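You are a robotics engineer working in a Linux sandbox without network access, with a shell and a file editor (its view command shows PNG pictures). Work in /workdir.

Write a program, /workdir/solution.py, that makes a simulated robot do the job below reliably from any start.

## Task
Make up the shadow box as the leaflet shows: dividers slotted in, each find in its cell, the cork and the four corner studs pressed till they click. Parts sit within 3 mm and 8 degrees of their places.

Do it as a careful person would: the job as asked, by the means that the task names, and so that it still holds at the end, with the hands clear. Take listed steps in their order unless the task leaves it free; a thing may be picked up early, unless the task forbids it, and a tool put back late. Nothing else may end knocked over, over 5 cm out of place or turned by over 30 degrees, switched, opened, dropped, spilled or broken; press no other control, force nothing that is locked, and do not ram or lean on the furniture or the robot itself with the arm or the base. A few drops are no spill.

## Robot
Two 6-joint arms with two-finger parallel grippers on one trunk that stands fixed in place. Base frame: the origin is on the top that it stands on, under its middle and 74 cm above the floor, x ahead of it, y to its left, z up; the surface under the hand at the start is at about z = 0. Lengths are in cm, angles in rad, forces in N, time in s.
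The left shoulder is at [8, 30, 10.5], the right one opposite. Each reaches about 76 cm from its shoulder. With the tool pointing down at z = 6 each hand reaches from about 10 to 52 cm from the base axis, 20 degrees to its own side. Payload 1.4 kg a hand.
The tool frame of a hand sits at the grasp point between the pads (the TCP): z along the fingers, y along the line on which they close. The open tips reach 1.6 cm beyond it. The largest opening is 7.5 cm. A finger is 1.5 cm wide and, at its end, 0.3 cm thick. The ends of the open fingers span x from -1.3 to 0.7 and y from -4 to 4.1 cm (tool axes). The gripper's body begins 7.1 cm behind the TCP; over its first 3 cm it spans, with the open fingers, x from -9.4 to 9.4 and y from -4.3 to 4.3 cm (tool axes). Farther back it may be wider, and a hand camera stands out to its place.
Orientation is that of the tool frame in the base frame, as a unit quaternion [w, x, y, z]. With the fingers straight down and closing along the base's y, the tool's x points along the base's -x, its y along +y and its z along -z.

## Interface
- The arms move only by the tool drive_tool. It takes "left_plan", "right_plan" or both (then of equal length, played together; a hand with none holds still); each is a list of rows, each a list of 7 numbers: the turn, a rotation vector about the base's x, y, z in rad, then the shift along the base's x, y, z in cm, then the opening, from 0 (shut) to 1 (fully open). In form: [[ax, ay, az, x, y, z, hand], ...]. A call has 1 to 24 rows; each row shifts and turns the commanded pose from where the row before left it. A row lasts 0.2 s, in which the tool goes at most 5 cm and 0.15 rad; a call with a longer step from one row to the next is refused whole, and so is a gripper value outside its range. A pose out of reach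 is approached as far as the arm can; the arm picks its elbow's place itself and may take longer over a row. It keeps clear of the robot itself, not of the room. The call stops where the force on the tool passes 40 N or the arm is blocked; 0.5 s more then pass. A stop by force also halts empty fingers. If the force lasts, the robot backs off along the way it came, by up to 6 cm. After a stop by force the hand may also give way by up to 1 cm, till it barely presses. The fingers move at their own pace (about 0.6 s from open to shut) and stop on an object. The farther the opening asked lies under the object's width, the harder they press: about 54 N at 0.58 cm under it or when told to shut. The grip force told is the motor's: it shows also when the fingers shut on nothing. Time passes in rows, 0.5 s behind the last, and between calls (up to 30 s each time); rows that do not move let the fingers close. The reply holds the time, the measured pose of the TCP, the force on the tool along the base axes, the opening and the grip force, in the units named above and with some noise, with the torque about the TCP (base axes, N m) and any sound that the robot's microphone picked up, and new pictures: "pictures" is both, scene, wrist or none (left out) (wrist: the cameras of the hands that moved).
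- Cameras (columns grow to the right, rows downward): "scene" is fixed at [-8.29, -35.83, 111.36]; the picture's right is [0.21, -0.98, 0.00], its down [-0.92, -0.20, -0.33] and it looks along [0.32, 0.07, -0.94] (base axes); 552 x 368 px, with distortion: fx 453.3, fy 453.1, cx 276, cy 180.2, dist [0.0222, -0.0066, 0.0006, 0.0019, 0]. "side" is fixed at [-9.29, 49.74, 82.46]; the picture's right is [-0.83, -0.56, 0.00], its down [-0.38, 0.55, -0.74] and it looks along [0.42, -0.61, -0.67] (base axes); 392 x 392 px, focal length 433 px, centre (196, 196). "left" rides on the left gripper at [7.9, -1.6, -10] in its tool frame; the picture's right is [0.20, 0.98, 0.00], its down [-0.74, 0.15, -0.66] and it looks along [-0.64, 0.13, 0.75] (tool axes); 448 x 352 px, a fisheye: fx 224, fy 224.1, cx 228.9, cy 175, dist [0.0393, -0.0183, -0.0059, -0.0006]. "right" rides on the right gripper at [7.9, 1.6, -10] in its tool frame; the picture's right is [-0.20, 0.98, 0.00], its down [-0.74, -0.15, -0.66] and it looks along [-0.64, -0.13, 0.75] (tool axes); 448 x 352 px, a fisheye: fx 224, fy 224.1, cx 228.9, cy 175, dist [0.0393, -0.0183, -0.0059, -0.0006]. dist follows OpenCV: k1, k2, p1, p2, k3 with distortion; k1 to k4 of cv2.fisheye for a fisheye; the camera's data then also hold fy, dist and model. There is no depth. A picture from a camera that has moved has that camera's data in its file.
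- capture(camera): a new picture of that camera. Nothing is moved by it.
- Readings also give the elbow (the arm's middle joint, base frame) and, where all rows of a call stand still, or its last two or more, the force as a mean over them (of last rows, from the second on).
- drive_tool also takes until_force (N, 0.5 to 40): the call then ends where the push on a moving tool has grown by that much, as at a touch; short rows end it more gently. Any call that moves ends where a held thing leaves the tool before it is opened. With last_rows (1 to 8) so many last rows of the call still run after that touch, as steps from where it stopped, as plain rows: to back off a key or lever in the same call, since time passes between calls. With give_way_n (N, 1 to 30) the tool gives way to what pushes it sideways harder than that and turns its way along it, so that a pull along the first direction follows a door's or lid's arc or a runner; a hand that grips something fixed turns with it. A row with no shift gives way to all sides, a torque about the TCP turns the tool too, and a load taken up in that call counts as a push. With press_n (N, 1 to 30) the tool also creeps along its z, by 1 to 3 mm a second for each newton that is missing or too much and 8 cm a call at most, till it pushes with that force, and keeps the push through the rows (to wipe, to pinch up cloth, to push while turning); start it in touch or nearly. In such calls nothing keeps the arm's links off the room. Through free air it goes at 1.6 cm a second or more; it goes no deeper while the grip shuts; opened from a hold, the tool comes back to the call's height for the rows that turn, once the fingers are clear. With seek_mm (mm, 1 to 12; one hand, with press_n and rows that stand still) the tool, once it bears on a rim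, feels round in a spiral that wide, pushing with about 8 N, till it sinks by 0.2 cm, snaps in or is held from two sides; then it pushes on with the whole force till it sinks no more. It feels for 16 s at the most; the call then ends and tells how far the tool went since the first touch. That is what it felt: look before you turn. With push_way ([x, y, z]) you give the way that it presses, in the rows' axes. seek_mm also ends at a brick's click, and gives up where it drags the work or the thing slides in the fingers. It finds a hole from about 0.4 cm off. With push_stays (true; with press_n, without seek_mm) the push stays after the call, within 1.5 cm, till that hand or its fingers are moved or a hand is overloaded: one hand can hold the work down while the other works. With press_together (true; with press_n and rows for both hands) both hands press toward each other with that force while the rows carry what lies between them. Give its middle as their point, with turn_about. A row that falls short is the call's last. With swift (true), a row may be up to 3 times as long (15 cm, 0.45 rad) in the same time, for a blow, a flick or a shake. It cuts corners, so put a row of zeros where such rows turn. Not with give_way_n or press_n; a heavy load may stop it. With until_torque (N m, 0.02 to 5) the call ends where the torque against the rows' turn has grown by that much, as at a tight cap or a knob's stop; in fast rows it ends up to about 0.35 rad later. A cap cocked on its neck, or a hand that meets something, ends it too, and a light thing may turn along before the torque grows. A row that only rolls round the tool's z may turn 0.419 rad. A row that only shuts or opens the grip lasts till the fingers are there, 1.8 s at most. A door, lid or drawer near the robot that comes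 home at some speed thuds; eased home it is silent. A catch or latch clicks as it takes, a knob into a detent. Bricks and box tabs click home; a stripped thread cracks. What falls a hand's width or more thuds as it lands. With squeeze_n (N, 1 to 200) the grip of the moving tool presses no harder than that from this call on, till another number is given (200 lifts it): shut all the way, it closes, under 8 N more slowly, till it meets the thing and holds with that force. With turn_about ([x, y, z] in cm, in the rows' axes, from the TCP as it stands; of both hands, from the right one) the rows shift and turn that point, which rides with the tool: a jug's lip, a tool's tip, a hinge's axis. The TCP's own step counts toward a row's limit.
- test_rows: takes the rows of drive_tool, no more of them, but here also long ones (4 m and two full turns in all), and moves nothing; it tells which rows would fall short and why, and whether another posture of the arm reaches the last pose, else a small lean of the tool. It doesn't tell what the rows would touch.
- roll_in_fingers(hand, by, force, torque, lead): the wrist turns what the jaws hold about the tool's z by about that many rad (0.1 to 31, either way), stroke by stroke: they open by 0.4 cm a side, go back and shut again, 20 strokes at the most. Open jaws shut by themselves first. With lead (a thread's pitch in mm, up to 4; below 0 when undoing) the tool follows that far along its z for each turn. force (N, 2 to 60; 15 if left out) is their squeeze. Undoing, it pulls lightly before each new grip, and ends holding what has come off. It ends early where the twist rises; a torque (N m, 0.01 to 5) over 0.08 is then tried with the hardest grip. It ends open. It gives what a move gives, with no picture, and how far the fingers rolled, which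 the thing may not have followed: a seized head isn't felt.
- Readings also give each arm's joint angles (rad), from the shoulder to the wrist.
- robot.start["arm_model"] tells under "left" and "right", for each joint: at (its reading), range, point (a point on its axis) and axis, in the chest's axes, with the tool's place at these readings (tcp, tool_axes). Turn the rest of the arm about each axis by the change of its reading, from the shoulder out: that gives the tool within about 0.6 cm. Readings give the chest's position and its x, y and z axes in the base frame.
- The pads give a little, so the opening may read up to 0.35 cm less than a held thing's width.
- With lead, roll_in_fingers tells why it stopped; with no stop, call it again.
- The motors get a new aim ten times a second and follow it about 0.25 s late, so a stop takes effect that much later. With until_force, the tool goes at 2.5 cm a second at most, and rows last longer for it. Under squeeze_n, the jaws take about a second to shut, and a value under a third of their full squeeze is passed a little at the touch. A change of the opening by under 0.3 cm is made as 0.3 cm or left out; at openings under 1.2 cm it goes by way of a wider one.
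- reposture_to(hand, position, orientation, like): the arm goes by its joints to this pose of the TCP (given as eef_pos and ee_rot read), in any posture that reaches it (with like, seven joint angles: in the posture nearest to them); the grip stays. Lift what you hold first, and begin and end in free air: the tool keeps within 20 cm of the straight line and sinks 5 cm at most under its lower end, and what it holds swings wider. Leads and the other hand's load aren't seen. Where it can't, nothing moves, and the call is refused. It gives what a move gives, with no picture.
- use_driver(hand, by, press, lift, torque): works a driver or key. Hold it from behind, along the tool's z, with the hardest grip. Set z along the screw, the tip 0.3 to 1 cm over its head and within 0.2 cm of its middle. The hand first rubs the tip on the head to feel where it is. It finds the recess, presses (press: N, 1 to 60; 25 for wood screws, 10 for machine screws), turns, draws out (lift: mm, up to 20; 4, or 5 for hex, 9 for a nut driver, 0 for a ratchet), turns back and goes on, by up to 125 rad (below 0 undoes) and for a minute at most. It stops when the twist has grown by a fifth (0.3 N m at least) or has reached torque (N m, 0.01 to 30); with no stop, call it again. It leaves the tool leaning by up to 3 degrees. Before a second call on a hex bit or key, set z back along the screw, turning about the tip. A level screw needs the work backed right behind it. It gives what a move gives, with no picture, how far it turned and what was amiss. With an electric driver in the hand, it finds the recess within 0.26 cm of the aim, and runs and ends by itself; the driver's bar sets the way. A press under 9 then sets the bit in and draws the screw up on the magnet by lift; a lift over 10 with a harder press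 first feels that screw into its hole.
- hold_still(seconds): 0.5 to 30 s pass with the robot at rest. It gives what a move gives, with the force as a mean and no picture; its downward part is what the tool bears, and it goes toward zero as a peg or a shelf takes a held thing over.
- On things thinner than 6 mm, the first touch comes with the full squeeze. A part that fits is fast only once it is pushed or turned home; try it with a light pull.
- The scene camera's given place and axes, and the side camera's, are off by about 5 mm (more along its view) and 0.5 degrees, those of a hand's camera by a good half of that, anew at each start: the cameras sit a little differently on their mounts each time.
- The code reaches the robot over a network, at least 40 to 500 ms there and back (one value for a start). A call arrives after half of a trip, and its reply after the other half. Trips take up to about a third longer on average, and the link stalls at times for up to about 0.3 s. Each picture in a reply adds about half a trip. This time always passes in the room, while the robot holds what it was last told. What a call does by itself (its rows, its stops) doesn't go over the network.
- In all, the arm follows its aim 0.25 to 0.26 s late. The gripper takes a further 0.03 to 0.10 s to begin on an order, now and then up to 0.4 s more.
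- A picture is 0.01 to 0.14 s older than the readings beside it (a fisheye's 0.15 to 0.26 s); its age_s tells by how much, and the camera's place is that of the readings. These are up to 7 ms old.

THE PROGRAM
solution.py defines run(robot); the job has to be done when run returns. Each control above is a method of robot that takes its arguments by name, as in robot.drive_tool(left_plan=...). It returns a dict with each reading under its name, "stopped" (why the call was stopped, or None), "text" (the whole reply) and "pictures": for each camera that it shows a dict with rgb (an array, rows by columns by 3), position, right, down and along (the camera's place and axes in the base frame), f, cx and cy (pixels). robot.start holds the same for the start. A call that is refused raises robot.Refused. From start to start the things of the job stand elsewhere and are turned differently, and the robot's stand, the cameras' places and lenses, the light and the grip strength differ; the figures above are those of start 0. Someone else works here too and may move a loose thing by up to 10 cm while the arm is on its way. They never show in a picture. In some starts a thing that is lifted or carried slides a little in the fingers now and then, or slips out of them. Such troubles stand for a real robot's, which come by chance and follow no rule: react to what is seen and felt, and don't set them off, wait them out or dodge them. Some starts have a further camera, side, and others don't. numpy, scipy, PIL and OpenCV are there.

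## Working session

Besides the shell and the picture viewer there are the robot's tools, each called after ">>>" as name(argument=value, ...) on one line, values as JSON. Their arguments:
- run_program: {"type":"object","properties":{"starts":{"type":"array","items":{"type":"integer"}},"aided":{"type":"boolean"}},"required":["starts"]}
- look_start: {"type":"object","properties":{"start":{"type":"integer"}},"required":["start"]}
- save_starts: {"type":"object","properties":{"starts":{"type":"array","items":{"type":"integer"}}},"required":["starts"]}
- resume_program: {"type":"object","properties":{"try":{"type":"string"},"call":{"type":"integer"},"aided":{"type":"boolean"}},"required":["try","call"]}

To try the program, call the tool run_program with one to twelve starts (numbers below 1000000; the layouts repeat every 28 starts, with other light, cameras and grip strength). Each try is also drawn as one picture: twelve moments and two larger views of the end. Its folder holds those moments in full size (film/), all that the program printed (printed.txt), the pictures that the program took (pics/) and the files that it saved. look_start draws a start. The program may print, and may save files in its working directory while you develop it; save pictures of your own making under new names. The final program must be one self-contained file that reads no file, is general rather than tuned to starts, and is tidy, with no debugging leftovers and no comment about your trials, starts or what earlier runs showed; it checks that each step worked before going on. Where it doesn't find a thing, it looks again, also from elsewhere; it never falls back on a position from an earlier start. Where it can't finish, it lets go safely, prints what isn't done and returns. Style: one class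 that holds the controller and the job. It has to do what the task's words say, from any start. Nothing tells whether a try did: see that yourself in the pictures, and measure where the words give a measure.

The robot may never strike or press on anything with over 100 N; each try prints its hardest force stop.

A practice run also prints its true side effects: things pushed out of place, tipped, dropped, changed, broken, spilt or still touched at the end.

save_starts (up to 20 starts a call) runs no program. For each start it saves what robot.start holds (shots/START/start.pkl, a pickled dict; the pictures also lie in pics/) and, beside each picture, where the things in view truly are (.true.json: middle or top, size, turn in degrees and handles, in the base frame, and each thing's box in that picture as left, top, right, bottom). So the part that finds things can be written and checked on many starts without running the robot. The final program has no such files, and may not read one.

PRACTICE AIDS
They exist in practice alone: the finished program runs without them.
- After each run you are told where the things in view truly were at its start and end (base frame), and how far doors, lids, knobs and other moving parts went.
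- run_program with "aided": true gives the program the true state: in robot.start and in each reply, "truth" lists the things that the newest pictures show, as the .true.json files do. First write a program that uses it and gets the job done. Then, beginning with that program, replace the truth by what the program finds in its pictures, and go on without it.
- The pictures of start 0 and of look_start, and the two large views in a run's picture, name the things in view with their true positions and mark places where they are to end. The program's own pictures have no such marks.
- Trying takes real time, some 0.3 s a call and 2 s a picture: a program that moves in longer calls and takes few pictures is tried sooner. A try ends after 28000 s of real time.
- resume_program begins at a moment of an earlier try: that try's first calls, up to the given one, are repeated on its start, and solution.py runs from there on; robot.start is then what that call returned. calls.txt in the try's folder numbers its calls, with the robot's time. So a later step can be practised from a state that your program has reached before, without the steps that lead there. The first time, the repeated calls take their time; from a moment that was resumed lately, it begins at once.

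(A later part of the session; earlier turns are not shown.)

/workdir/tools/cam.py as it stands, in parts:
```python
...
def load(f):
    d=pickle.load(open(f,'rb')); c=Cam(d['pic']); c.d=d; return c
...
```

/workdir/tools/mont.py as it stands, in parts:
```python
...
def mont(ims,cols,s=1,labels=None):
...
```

View /workdir/start0/pics/000_scene.png

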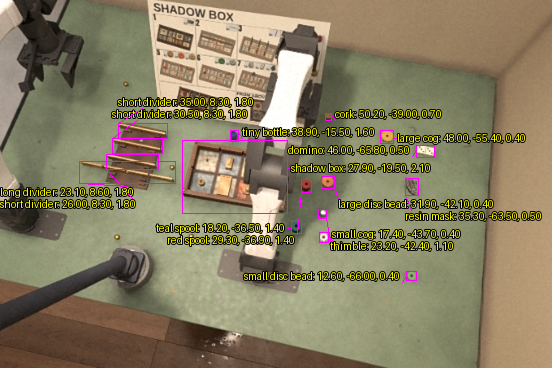

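```bash
cd /workdir; cat tools/mont.py tools/up.py; cat solution.py; ls runs/007_start11 runs/008_start0 runs/008_start11 runs/006_start11; python -c "
import pickle
t=pickle.load(open('runs/009_start11/tests.pkl','rb'))
for k in t: print(k[:3],k[3][:200].replace('\n',' '))
" | head -80
```

```text
import sys,cv2,numpy as np
def mont(ims,cols,s=1,labels=None):
    ims=[cv2.imread(i) if isinstance(i,str) else i for i in ims]
    ims=[cv2.resize(i,None,fx=s,fy=s,interpolation=cv2.INTER_CUBIC) if s!=1 else i.copy() for i in ims]
    h=max(i.shape[0] for i in ims); w=max(i.shape[1] for i in ims)
    rows=(len(ims)+cols-1)//cols
    o=np.zeros((rows*h,cols*w,3),np.uint8)
    for k,i in enumerate(ims):
        if labels: cv2.putText(i,str(labels[k]),(4,16),0,0.55,(0,255,255),1,cv2.LINE_AA)
        o[k//cols*h:k//cols*h+i.shape[0],k%cols*w:k%cols*w+i.shape[1]]=i
    return o
if __name__=='__main__':
    a=sys.argv
    cv2.imwrite(a[1],mont(a[4:],int(a[2]),float(a[3]),[x.split('/')[-1][:-4] for x in a[4:]]))
import sys,cv2,numpy as np
def up(src,dst,s=3,box=None):
    im=cv2.imread(src)
    if box: im=im[box[1]:box[3],box[0]:box[2]]
    cv2.imwrite(dst,cv2.resize(im,None,fx=s,fy=s,interpolation=cv2.INTER_CUBIC))
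if __name__=='__main__':
    a=sys.argv
    up(a[1],a[2],float(a[3]),[int(x) for x in a[4:8]] if len(a)>4 else None)
import sys; sys.path.insert(0,'/workdir/tools')
from base import *
def run(robot):
    t0=time.time()
    x=X(robot); h='right'
    s=int(os.getcwd().split('start')[-1])
    if s==11:
        x.go(h,[30,-30,12],tool(0))
        r=robot.test_rows(right_plan=x.rows(h,[(np.array(p,float),R) for p,R in (([20,-30,10],tool(0)),([16,-30,2],tool(0)),([25,-30,5],tool(0)),([70,-30,5],tool(0)),([25,-30,5],tool(0)))])); print(r)
        r=robot.test_rows(right_plan=x.rows(h,[(np.array(p,float),R) for p,R in (([25,-30,10],tool(0)),)])); print(r)
        out=[]
        for lean in (0,15,-15):
          for roll in (-110,-75,-40,0,40,75,110):
            R=tool(lean,0,roll); a=np.array([32,-30,2.]); b=np.array([6,-30,2.])
            r=robot.test_rows(right_plan=x.rows(h,[(a,R)]+[(a+(b-a)*k/23,R) for k in range(1,24)])); out.append(('base',lean,roll,r['text']))
        for lean in (0,20):
          for yaw in (0,45,90,135,180):
            R=tool(lean,90,yaw-90); a=np.array([22,-4,2.]); b=np.array([-1,-4,2.])
            r=robot.test_rows(right_plan=x.rows(h,[(np.array([22,-4,8.]),R)]+[(a+(b-a)*k/22,R) for k in range(0,23)])); out.append(('mastx',lean,yaw,r['text']))
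            a=np.array([2,-22,2.]); b=np.array([0,0,2.])
            r=robot.test_rows(right_plan=x.rows(h,[(np.array([22,-14,8.]),R)]+[(a+(b-a)*k/22,R) for k in range(0,23)])); out.append(('masty',lean,yaw,r['text']))
        pickle.dump(out,open('tests.pkl','wb')); print('real',time.time()-t0,robot.hold_still(seconds=.5)['time'])
        return
    h='right' if s==6 else 'left'
    p=[30,-30 if h=='right' else 30,10]
    x.go(h,p,tool(0)); q=ik(h,p,tool(0)); log=[]
    def mv(q,extra=0):
        P=fk(h,q); x.last=robot.drive_tool(**{h+'_plan':x.rows(h,[P])+[[0,0,0,0,0,0,1]]*extra}); x.cmd[h]=list(P)
        print(x.last['time'],'cmd',(q-q0)*1e3,'got',(ik(h,*x.pose(h))-q0)*1e3)
    q0=q.copy()
    np.set_printoptions(precision=0)
    for d in (30,30,0,-30,-30,0,-10,-5,0,5,10,15,20,10,5,0,-5,-10,-20):
        mv(q0+d*1e-3)
    print('extra')
    for d in (30,0,-30,0): mv(q0+d*1e-3,3)
    np.set_printoptions(precision=2)
    p=[38,-30,0] if h=='right' else [42,33,0]
    x.go(h,[*p[:2],5],tool(0),op=0.2)
    for z in (3,2.4,2.1,1.8,1.5,1.2,.9,.6,.3,0,1,2,3): x.go(h,[*p[:2],z],extra=2)
    r=robot.drive_tool(**{h+'_plan':[[0,0,0,0,0,-.3,.2]]*10},until_force=3); print(r['text'])
    for i in range(2): r=robot.drive_tool(**{h+'_plan':[[0,0,0,0,0,0,.2]]*2}); print(r[h+'_eef_pos'],r[h+'_force'])
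    r=robot.drive_tool(**{h+'_plan':[[0,0,0,0,0,0,.2]]*5},press_n=10); print(r['text'])
    for i in range(2): r=robot.drive_tool(**{h+'_plan':[[0,0,0,0,0,0,.2]]*2}); print(r[h+'_eef_pos'],r[h+'_force'])
    for i in range(3): r=robot.drive_tool(**{h+'_plan':[[0,0,0,0,0,1,.2]]*1}); print(r[h+'_eef_pos'],r[h+'_force'])
runs/006_start11:
001_right.pkl
002_right.pkl
003_right.pkl
004_right.pkl
005_right.pkl
006_right.pkl
007_right.pkl
008_right.pkl
009_right.pkl
010_right.pkl
011_right.pkl
012_right.pkl
013_right.pkl
014_right.pkl
015_right.pkl
016_scene.pkl
calls.txt
film
film.png
pics
printed.txt
solution.py

runs/007_start11:
001_tinybottle_right.pkl
002_tinybottle_right.pkl
003_resinmask_right.pkl
004_resinmask_right.pkl
005_resinmask_right.pkl
006_redspool_right.pkl
007_redspool_right.pkl
008_smalldiscbead_right.pkl
009_smalldiscbead_right.pkl
010_thimble_right.pkl
011_thimble_right.pkl
012_largecog_right.pkl
013_largecog_right.pkl
014_cork_right.pkl
015_cork_right.pkl
016_tealspool_right.pkl
017_smallcog_right.pkl
018_smallcog_right.pkl
019_domino_right.pkl
020_domino_right.pkl
021_stud_right.pkl
022_stud_right.pkl
023_box_right.pkl
024_box_right.pkl
025_box_right.pkl
026_box_right.pkl
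027_box_right.pkl
028_box_right.pkl
029_box_right.pkl
030_box_right.pkl
031_box_right.pkl
032_leaf_right.pkl
033_leaf_right.pkl
034_box_left.pkl
035_box_left.pkl
036_box_left.pkl
037_box_left.pkl
038_box_left.pkl
039_box_left.pkl
040_box_left.pkl
041_box_left.pkl
042_rack_left.pkl
043_rack_left.pkl
044_rack_left.pkl
045_rack_left.pkl
046_rack_left.pkl
047_rack_left.pkl
048_rack_left.pkl
049_rack_left.pkl
050_rack_left.pkl
calls.txt
film
film.png
g1_right.pkl
g2_left.pkl
g2_right.pkl
g3_left.pkl
g4_left.pkl
g5_left.pkl
g6_right.pkl
g7_right.pkl
pics
printed.txt
solution.py

runs/008_start0:
001_box_right.pkl
002_box_right.pkl
003_box_right.pkl
004_box_right.pkl
005_box_right.pkl
006_box_right.pkl
007_box_right.pkl
008_box_right.pkl
009_box_right.pkl
010_box_right.pkl
011_box_right.pkl
012_box_right.pkl
013_rack_right.pkl
014_rack_right.pkl
015_rack_right.pkl
016_rack_right.pkl
017_leaf_right.pkl
018_leaf_right.pkl
calls.txt
film
film.png
pics
printed.txt
solution.py

runs/008_start11:
001_leaf_right.pkl
002_leaf_right.pkl
calls.txt
film
film.png
g1_right.pkl
g6_right.pkl
g7_right.pkl
o0_right.pkl
o10_right.pkl
o2_right.pkl
o5_right.pkl
pics
printed.txt
solution.py
('base', 0, -110) right hand would fall short: row 12, 13, 14, 15, 16, 17, 18, 19, 20, 21, 22, 23, 24 (row 12: the arm would meet the robot's body; short by 0.4 cm and 0.0 rad; no clear posture reaches the last pose fr
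('base', 0, -75) right hand would fall short: row 13, 14, 15, 16, 17, 18, 19, 20, 21, 22, 23, 24 (row 13: the arm would meet the robot's body; short by 0.4 cm and 0.0 rad; no clear posture reaches the last pose from h
('base', 0, -40) right hand would fall short: row 17, 18, 19, 20, 21, 22, 23, 24 (row 17: the arm would meet the robot's body; short by 1.4 cm and 0.0 rad; no clear posture reaches the last pose from here)
('base', 0, 0) right hand would fall short: row 10, 11, 12, 13, 14, 15, 16, 17, 18, 19, 20, 21, 22, 23, 24 (row 10: the arm would meet the robot's body; short by 0.6 cm and 0.0 rad; no clear posture reaches the last
('base', 0, 40) right hand would fall short: row 13, 14, 15, 16, 17, 18, 19, 20, 21, 22, 23, 24 (row 13: the arm would meet the robot's body; short by 1.2 cm and 0.0 rad; no clear posture reaches the last pose from h
('base', 0, 75) right hand would fall short: row 14, 15, 16, 17, 18, 19, 20, 21, 22, 23, 24 (row 14: the arm would meet the robot's body; short by 1.3 cm and 0.0 rad; no clear posture reaches the last pose from here)
('base', 0, 110) right hand would fall short: row 12, 13, 14, 15, 16, 17, 18, 19, 20, 21, 22, 23, 24 (row 12: the arm would meet the robot's body; short by 0.4 cm and 0.0 rad; no clear posture reaches the last pose fr
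('base', 15, -110) right hand would fall short: row 12, 13, 14, 15, 16, 17, 18, 19, 20, 21, 22, 23, 24 (row 12: the arm would meet the robot's body; short by 1.1 cm and 0.0 rad; no clear posture reaches the last pose fr
('base', 15, -75) right hand would fall short: row 13, 14, 15, 16, 17, 18, 19, 20, 21, 22, 23, 24 (row 13: the arm would meet the robot's body; short by 1.1 cm and 0.0 rad; no clear posture reaches the last pose from h
('base', 15, -40) right hand would fall short: row 14, 15, 16, 17, 18, 19, 20, 21, 22, 23, 24 (row 14: the arm would meet the robot's body; short by 0.7 cm and 0.0 rad; no clear posture reaches the last pose from here)
('base', 15, 0) right hand would fall short: row 8, 9, 10, 11, 12, 13, 14, 15, 16, 17, 18, 19, 20, 21, 22, 23, 24 (row 8: the arm would meet the robot's body; short by 1.4 cm and 0.0 rad; no clear posture reaches the
('base', 15, 40) right hand would fall short: row 10, 11, 12, 13, 14, 15, 16, 17, 18, 19, 20, 21, 22, 23, 24 (row 10: the arm would meet the robot's body; short by 0.8 cm and 0.0 rad; no clear posture reaches the last
('base', 15, 75) right hand would fall short: row 14, 15, 16, 17, 18, 19, 20, 21, 22, 23, 24 (row 14: the arm would meet the robot's body; short by 1.3 cm and 0.0 rad; no clear posture reaches the last pose from here)
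('base', 15, 110) right hand would fall short: row 12, 13, 14, 15, 16, 17, 18, 19, 20, 21, 22, 23, 24 (row 12: the arm would meet the robot's body; short by 1.3 cm and 0.0 rad; no clear posture reaches the last pose fr
('base', -15, -110) right hand would fall short: row 14, 15, 16, 17, 18, 19, 20, 21, 22, 23, 24 (row 14: the arm would meet the robot's body; short by 0.8 cm and 0.0 rad; no clear posture reaches the last pose from here)
('base', -15, -75) right hand would fall short: row 15, 16, 17, 18, 19, 20, 21, 22, 23, 24 (row 15: the arm would meet the robot's body; short by 1.0 cm and 0.0 rad; no clear posture reaches the last pose from here)
('base', -15, -40) right hand would fall short: row 18, 19, 20, 21, 22, 23, 24 (row 18: the arm would meet the robot's body; short by 0.7 cm and 0.0 rad; no clear posture reaches the last pose from here)
('base', -15, 0) right hand would fall short: row 13, 14, 15, 16, 17, 18, 19, 20, 21, 22, 23, 24 (row 13: the arm would meet the robot's body; short by 0.9 cm and 0.0 rad; no clear posture reaches the last pose from h
('base', -15, 40) right hand would fall short: row 15, 16, 17, 18, 19, 20, 21, 22, 23, 24 (row 15: the arm would meet the robot's body; short by 0.7 cm and 0.0 rad; no clear posture reaches the last pose from here)
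('base', -15, 75) right hand would fall short: row 15, 16, 17, 18, 19, 20, 21, 22, 23, 24 (row 15: the arm would meet the robot's body; short by 1.0 cm and 0.0 rad; no clear posture reaches the last pose from here)
('base', -15, 110) right hand would fall short: row 14, 15, 16, 17, 18, 19, 20, 21, 22, 23, 24 (row 14: the arm would meet the robot's body; short by 1.0 cm and 0.0 rad; no clear posture reaches the last pose from here)
('mastx', 0, 0) right hand would fall short: row 14, 15, 16, 17, 18, 19, 20, 21, 22, 23, 24 (row 14: the arm would meet the robot's body; short by 0.9 cm and 0.0 rad; no clear posture reaches the last pose from here)
('masty', 0, 0) right hand would fall short: row 2, 3, 4, 5, 6, 7, 8, 9, 10, 11, 12, 13, 14, 15, 16, 17, 18, 19, 20, 21, 22, 23, 24 (row 2: the arm would meet the robot's body; short by 10.4 cm and 0.0 rad; no clear 
('mastx', 0, 45) right hand would fall short: row 15, 16, 17, 18, 19, 20, 21, 22, 23, 24 (row 15: the arm would meet the robot's body; short by 1.0 cm and 0.0 rad; no clear posture reaches the last pose from here)
('masty', 0, 45) right hand would fall short: row 2, 3, 4, 5, 6, 7, 8, 9, 10, 11, 12, 13, 14, 15, 16, 17, 18, 19, 20, 21, 22, 23, 24 (row 2: the arm would meet the robot's body; short by 7.1 cm and 0.0 rad; no clear p
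('mastx', 0, 90) right hand would fall short: row 14, 15, 16, 17, 18, 19, 20, 21, 22, 23, 24 (row 14: the arm would meet the robot's body; short by 1.2 cm and 0.0 rad; no clear posture reaches the last pose from here)
('masty', 0, 90) right hand would fall short: row 2, 3, 4, 5, 6, 7, 8, 9, 10, 11, 12, 13, 14, 15, 16, 17, 18, 19, 20, 21, 22, 23, 24 (row 2: the arm would meet the robot's body; short by 12.4 cm and 0.0 rad; no clear 
('mastx', 0, 135) right hand would fall short: row 11, 12, 13, 14, 15, 16, 17, 18, 19, 20, 21, 22, 23, 24 (row 11: the arm would meet the robot's body; short by 1.4 cm and 0.0 rad; no clear posture reaches the last pos
('masty', 0, 135) right hand would fall short: row 2, 3, 4, 5, 6, 7, 8, 9, 10, 11, 12, 13, 14, 15, 16, 17, 18, 19, 20, 21, 22, 23, 24 (row 2: the arm would meet the robot's body; short by 12.6 cm and 0.0 rad; no clear 
('mastx', 0, 180) right hand would fall short: row 12, 13, 14, 15, 16, 17, 18, 19, 20, 21, 22, 23, 24 (row 12: the arm would meet the robot's body; short by 1.3 cm and 0.0 rad; no clear posture reaches the last pose fr
('masty', 0, 180) right hand would fall short: row 1, 2, 3, 4, 5, 6, 7, 8, 9, 10, 11, 12, 13, 14, 15, 16, 17, 18, 19, 20, 21, 22, 23, 24 (row 1: joint 6 at its end (1 is at the shoulder); short by 0.7 cm and 0.157 rad;
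('mastx', 20, 0) right hand would fall short: row 18, 19, 20, 21, 22, 23, 24 (row 18: the arm would meet the robot's body; short by 0.9 cm and 0.0 rad; no clear posture reaches the last pose from here)
('masty', 20, 0) right hand would fall short: row 2, 3, 4, 5, 6, 7, 8, 9, 10, 11, 12, 13, 14, 15, 16, 17, 18, 19, 20, 21, 22, 23, 24 (row 2: the arm would meet the robot's body; short by 11.6 cm and 0.0 rad; no clear 
('mastx', 20, 45) right hand would fall short: row 15, 16, 17, 18, 19, 20, 21, 22, 23, 24 (row 15: the arm would meet the robot's body; short by 0.5 cm and 0.0 rad; no clear posture reaches the last pose from here)
('masty', 20, 45) right hand would fall short: row 2, 3, 4, 5, 6, 7, 8, 9, 10, 11, 12, 13, 14, 15, 16, 17, 18, 19, 20, 21, 22, 23, 24 (row 2: the arm would meet the robot's body; short by 16.8 cm and 0.0 rad; no clear 
('mastx', 20, 90) right hand would fall short: row 14, 15, 16, 17, 18, 19, 20, 21, 22, 23, 24 (row 14: the arm would meet the robot's body; short by 0.6 cm and 0.0 rad; no clear posture reaches the last pose from here)
('masty', 20, 90) right hand would fall short: row 2, 3, 4, 5, 6, 7, 8, 9, 10, 11, 12, 13, 14, 15, 16, 17, 18, 19, 20, 21, 22, 23, 24 (row 2: the arm would meet the robot's body; short by 14.0 cm and 0.0 rad; no clear 
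('mastx', 20, 135) right hand would fall short: row 12, 13, 14, 15, 16, 17, 18, 19, 20, 21, 22, 23, 24 (row 12: the arm would meet the robot's body; short by 0.5 cm and 0.0 rad; no clear posture reaches the last pose fr
('masty', 20, 135) right hand would fall short: row 2, 3, 4, 5, 6, 7, 8, 9, 10, 11, 12, 13, 14, 15, 16, 17, 18, 19, 20, 21, 22, 23, 24 (row 2: the arm would meet the robot's body; short by 13.2 cm and 0.0 rad; no clear 
('mastx', 20, 180) right hand would fall short: row 12, 13, 14, 15, 16, 17, 18, 19, 20, 21, 22, 23, 24 (row 12: the arm would meet the robot's body; short by 1.3 cm and 0.0 rad; no clear posture reaches the last pose fr
('masty', 20, 180) right hand would fall short: row 1, 2, 3, 4, 5, 6, 7, 8, 9, 10, 11, 12, 13, 14, 15, 16, 17, 18, 19, 20, 21, 22, 23, 24 (row 1: joint 6 at its end (1 is at the shoulder); short by 1.6 cm and 0.332 rad;
```

```bash
cd /workdir; python -c "
import sys,glob; sys.path.insert(0,'tools')
from cam import *; from mont import mont
fs=sorted(glob.glob('runs/007_start11/0*pkl'))
sel=[0,2,5,7,9,11,13,15,16,18,20,41]
ims=[load(fs[i]).rgb[::-1,::-1,::-1].copy() for i in sel]
cv2.imwrite('v/a.png',mont(ims,4,1,[fs[i][17:-4] for i in sel]))
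for i in sel:
    c=load(fs[i]); h=c.d['cam']; print(fs[i][17:],c.d[h+'_eef_pos'],c.d[h+'_opening'])
"
```

```text
001_tinybottle_right.pkl [43.21, -30.2, 3.32] 7.51
003_resinmask_right.pkl [34.3, -37.14, 2.63] 7.51
006_redspool_right.pkl [31.47, -47.12, 3.28] 7.51
008_smalldiscbead_right.pkl [20.53, -46.32, 2.41] 7.51
010_thimble_right.pkl [18.89, -38.23, 5.88] 7.51
012_largecog_right.pkl [27.38, -29.16, 7.4] 7.51
014_cork_right.pkl [19.75, -28.38, 7.48] 7.51
016_tealspool_right.pkl [18.24, -19.9, 8.92] 7.51
017_smallcog_right.pkl [14.35, -5.07, 8.31] 7.51
019_domino_right.pkl [5.71, -4.52, 11.98] 7.51
021_stud_right.pkl [31.97, -10.55, 11.53] 7.51
042_rack_left.pkl [23.99, 28.03, 6.19] 7.51
```

View /workdir/v/a.png

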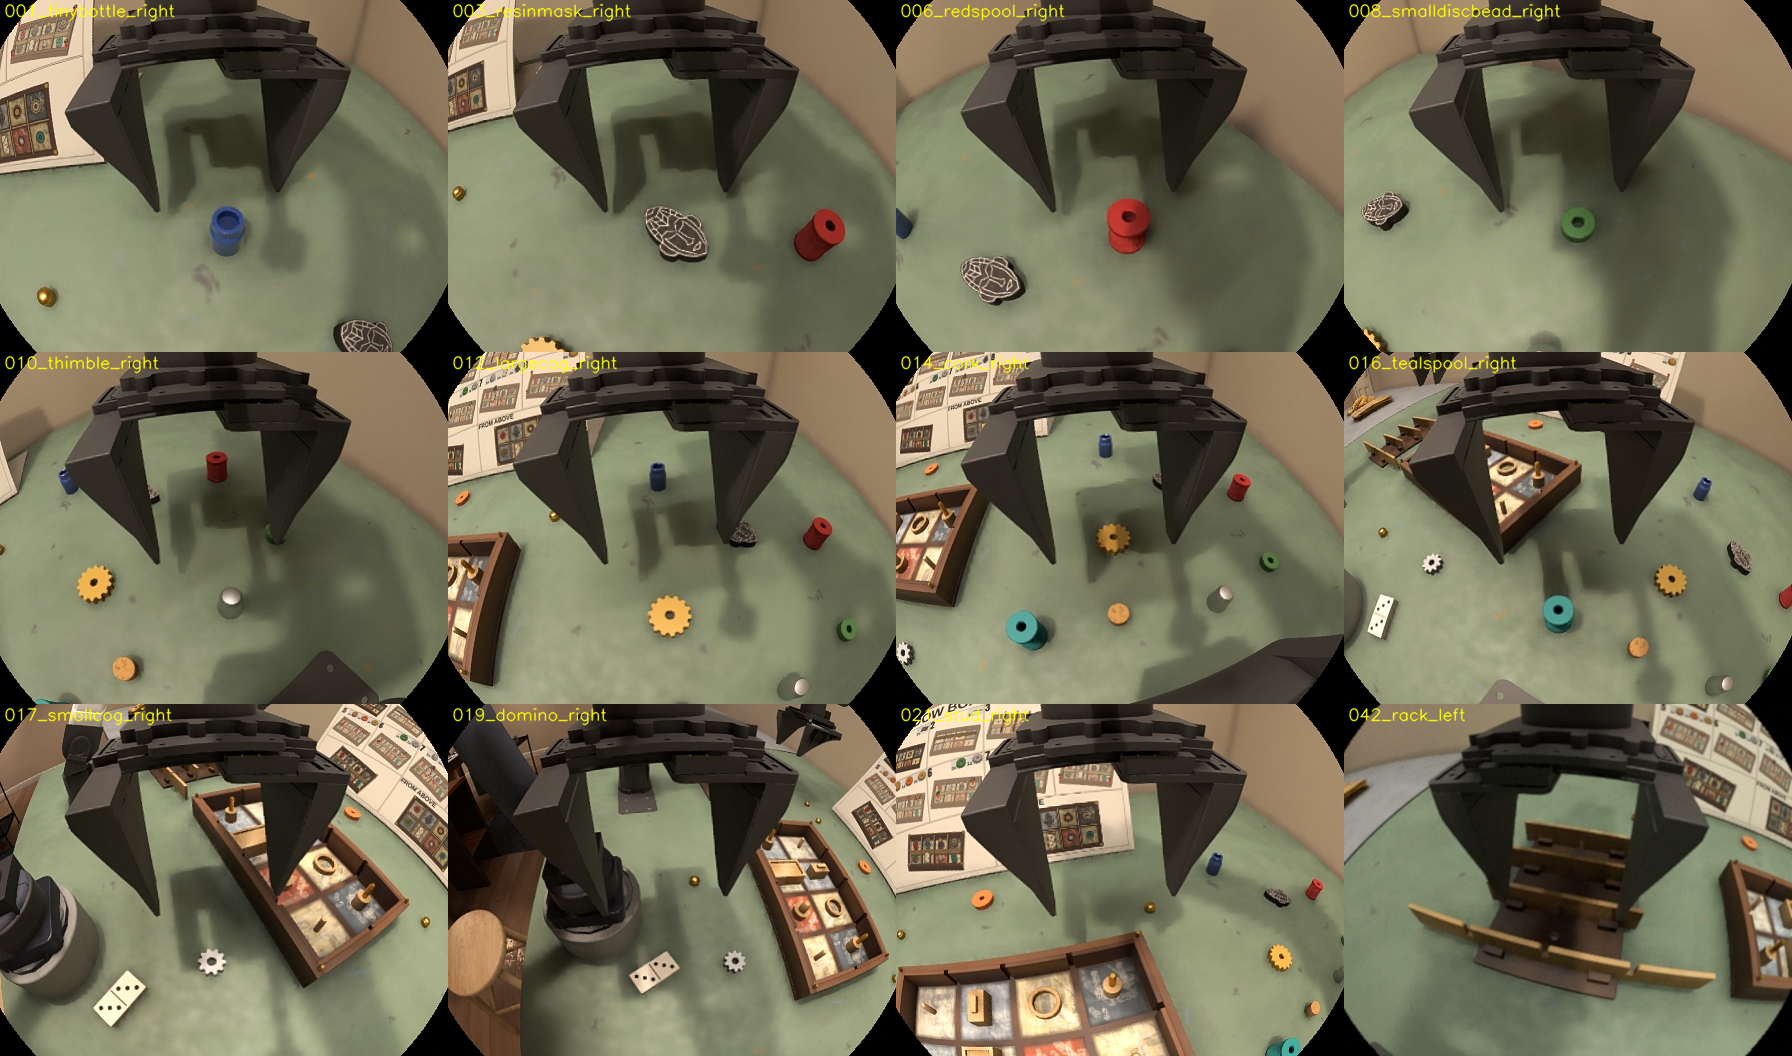

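```bash
cd /workdir; cat runs/009_start6/printed.txt | head -26; cat runs/009_start7/printed.txt | head -22; python -c "
import sys,glob; sys.path.insert(0,'tools')
from cam import *; from mont import mont
fs=sorted(glob.glob('runs/007_start11/*rack*pkl'))+sorted(glob.glob('runs/008_start0/*rack*pkl'))
ims=[load(f).rgb[::-1,::-1,::-1][90:].copy() for f in fs[:12]]
cv2.imwrite('v/a.png',mont(ims,4,1,[f[17:-4] for f in fs]))
"
```

```text
r t 1.5 cmd [ 30. -30.  10.] err [0.15 0.03 0.09] [ 0.11  0.34 -0.11] F [2.3, -0.8, 0.8] op 7.51 0.0 
2.5 cmd [30. 30. 30. 30. 30. 30.] got [20. 17. 30. 29. 28. 21.]
3.5 cmd [30. 30. 30. 30. 30. 30.] got [23. 18. 32. 27. 28. 22.]
4.5 cmd [0. 0. 0. 0. 0. 0.] got [-1.  4.  7.  5.  6. -1.]
5.5 cmd [-30. -30. -30. -30. -30. -30.] got [-27. -23. -30. -24. -20. -24.]
6.5 cmd [-30. -30. -30. -30. -30. -30.] got [-27. -23. -30. -25. -20. -24.]
7.5 cmd [0. 0. 0. 0. 0. 0.] got [-4. -6. -3. -8. -0. -2.]
8.5 cmd [-10. -10. -10. -10. -10. -10.] got [ -8.  -2. -10.  -7.  -8. -12.]
9.5 cmd [-5. -5. -5. -5. -5. -5.] got [ -5.  -0. -10.  -5.  -6. -11.]
10.5 cmd [0. 0. 0. 0. 0. 0.] got [-6.  0. -7. -1. -0. -4.]
11.5 cmd [5. 5. 5. 5. 5. 5.] got [5. 1. 3. 2. 6. 3.]
12.5 cmd [10. 10. 10. 10. 10. 10.] got [ 8.  9.  3.  8. 12.  6.]
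13.5 cmd [15. 15. 15. 15. 15. 15.] got [17. 14. 11. 13. 17. 14.]
14.6 cmd [20. 20. 20. 20. 20. 20.] got [19. 16. 17. 18. 21. 19.]
15.6 cmd [10. 10. 10. 10. 10. 10.] got [14. 17. 11. 16. 13. 14.]
16.6 cmd [5. 5. 5. 5. 5. 5.] got [ 8. 14.  7. 11. 10.  8.]
17.6 cmd [0. 0. 0. 0. 0. 0.] got [ 5.  9. -2.  5.  6.  3.]
18.6 cmd [-5. -5. -5. -5. -5. -5.] got [ 0.  4. -3. -1. -2.  2.]
19.6 cmd [-10. -10. -10. -10. -10. -10.] got [-1. -2. -6. -7. -2.  1.]
20.6 cmd [-20. -20. -20. -20. -20. -20.] got [-15. -13. -15. -18. -13. -10.]
extra
Traceback (most recent call last):
l t 1.5 cmd [30. 30. 10.] err [-0.06 -0.11 -0.09] [-0.23  0.69  0.  ] F [2.3, -1.1, 1.0] op 7.51 0.0 
2.6 cmd [30. 30. 30. 30. 30. 30.] got [33. 21. 31. 23. 28. 32.]
3.6 cmd [30. 30. 30. 30. 30. 30.] got [33. 21. 30. 24. 28. 32.]
4.6 cmd [0. 0. 0. 0. 0. 0.] got [ 6.  5. 10.  1.  6.  2.]
5.6 cmd [-30. -30. -30. -30. -30. -30.] got [-23. -26. -24. -29. -22. -24.]
6.6 cmd [-30. -30. -30. -30. -30. -30.] got [-25. -26. -25. -29. -26. -26.]
7.6 cmd [0. 0. 0. 0. 0. 0.] got [-0. -8. -3. -5. -0. -4.]
8.6 cmd [-10. -10. -10. -10. -10. -10.] got [ -5. -10.  -5.  -7.  -6.  -7.]
9.7 cmd [-5. -5. -5. -5. -5. -5.] got [-1. -9. -5. -7. -6. -7.]
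10.7 cmd [0. 0. 0. 0. 0. 0.] got [-0. -5. -6. -1. -4. -6.]
11.7 cmd [5. 5. 5. 5. 5. 5.] got [ 0. -3.  1.  2.  0.  2.]
12.7 cmd [10. 10. 10. 10. 10. 10.] got [ 6.  8.  6. 10.  6.  6.]
13.7 cmd [15. 15. 15. 15. 15. 15.] got [11. 12. 10. 11. 10. 10.]
14.8 cmd [20. 20. 20. 20. 20. 20.] got [19. 15. 18. 17. 15. 17.]
15.8 cmd [10. 10. 10. 10. 10. 10.] got [11. 13. 15. 15. 10.  7.]
16.9 cmd [5. 5. 5. 5. 5. 5.] got [ 9.  7. 14.  6.  8.  7.]
17.9 cmd [0. 0. 0. 0. 0. 0.] got [3. 3. 5. 2. 4. 3.]
18.9 cmd [-5. -5. -5. -5. -5. -5.] got [ 0. -5. -2. -1.  0.  0.]
20.0 cmd [-10. -10. -10. -10. -10. -10.] got [-5. -9. -3. -6. -6. -5.]
21.0 cmd [-20. -20. -20. -20. -20. -20.] got [-21. -18. -12. -18. -17. -18.]
extra
Traceback (most recent call last):
```

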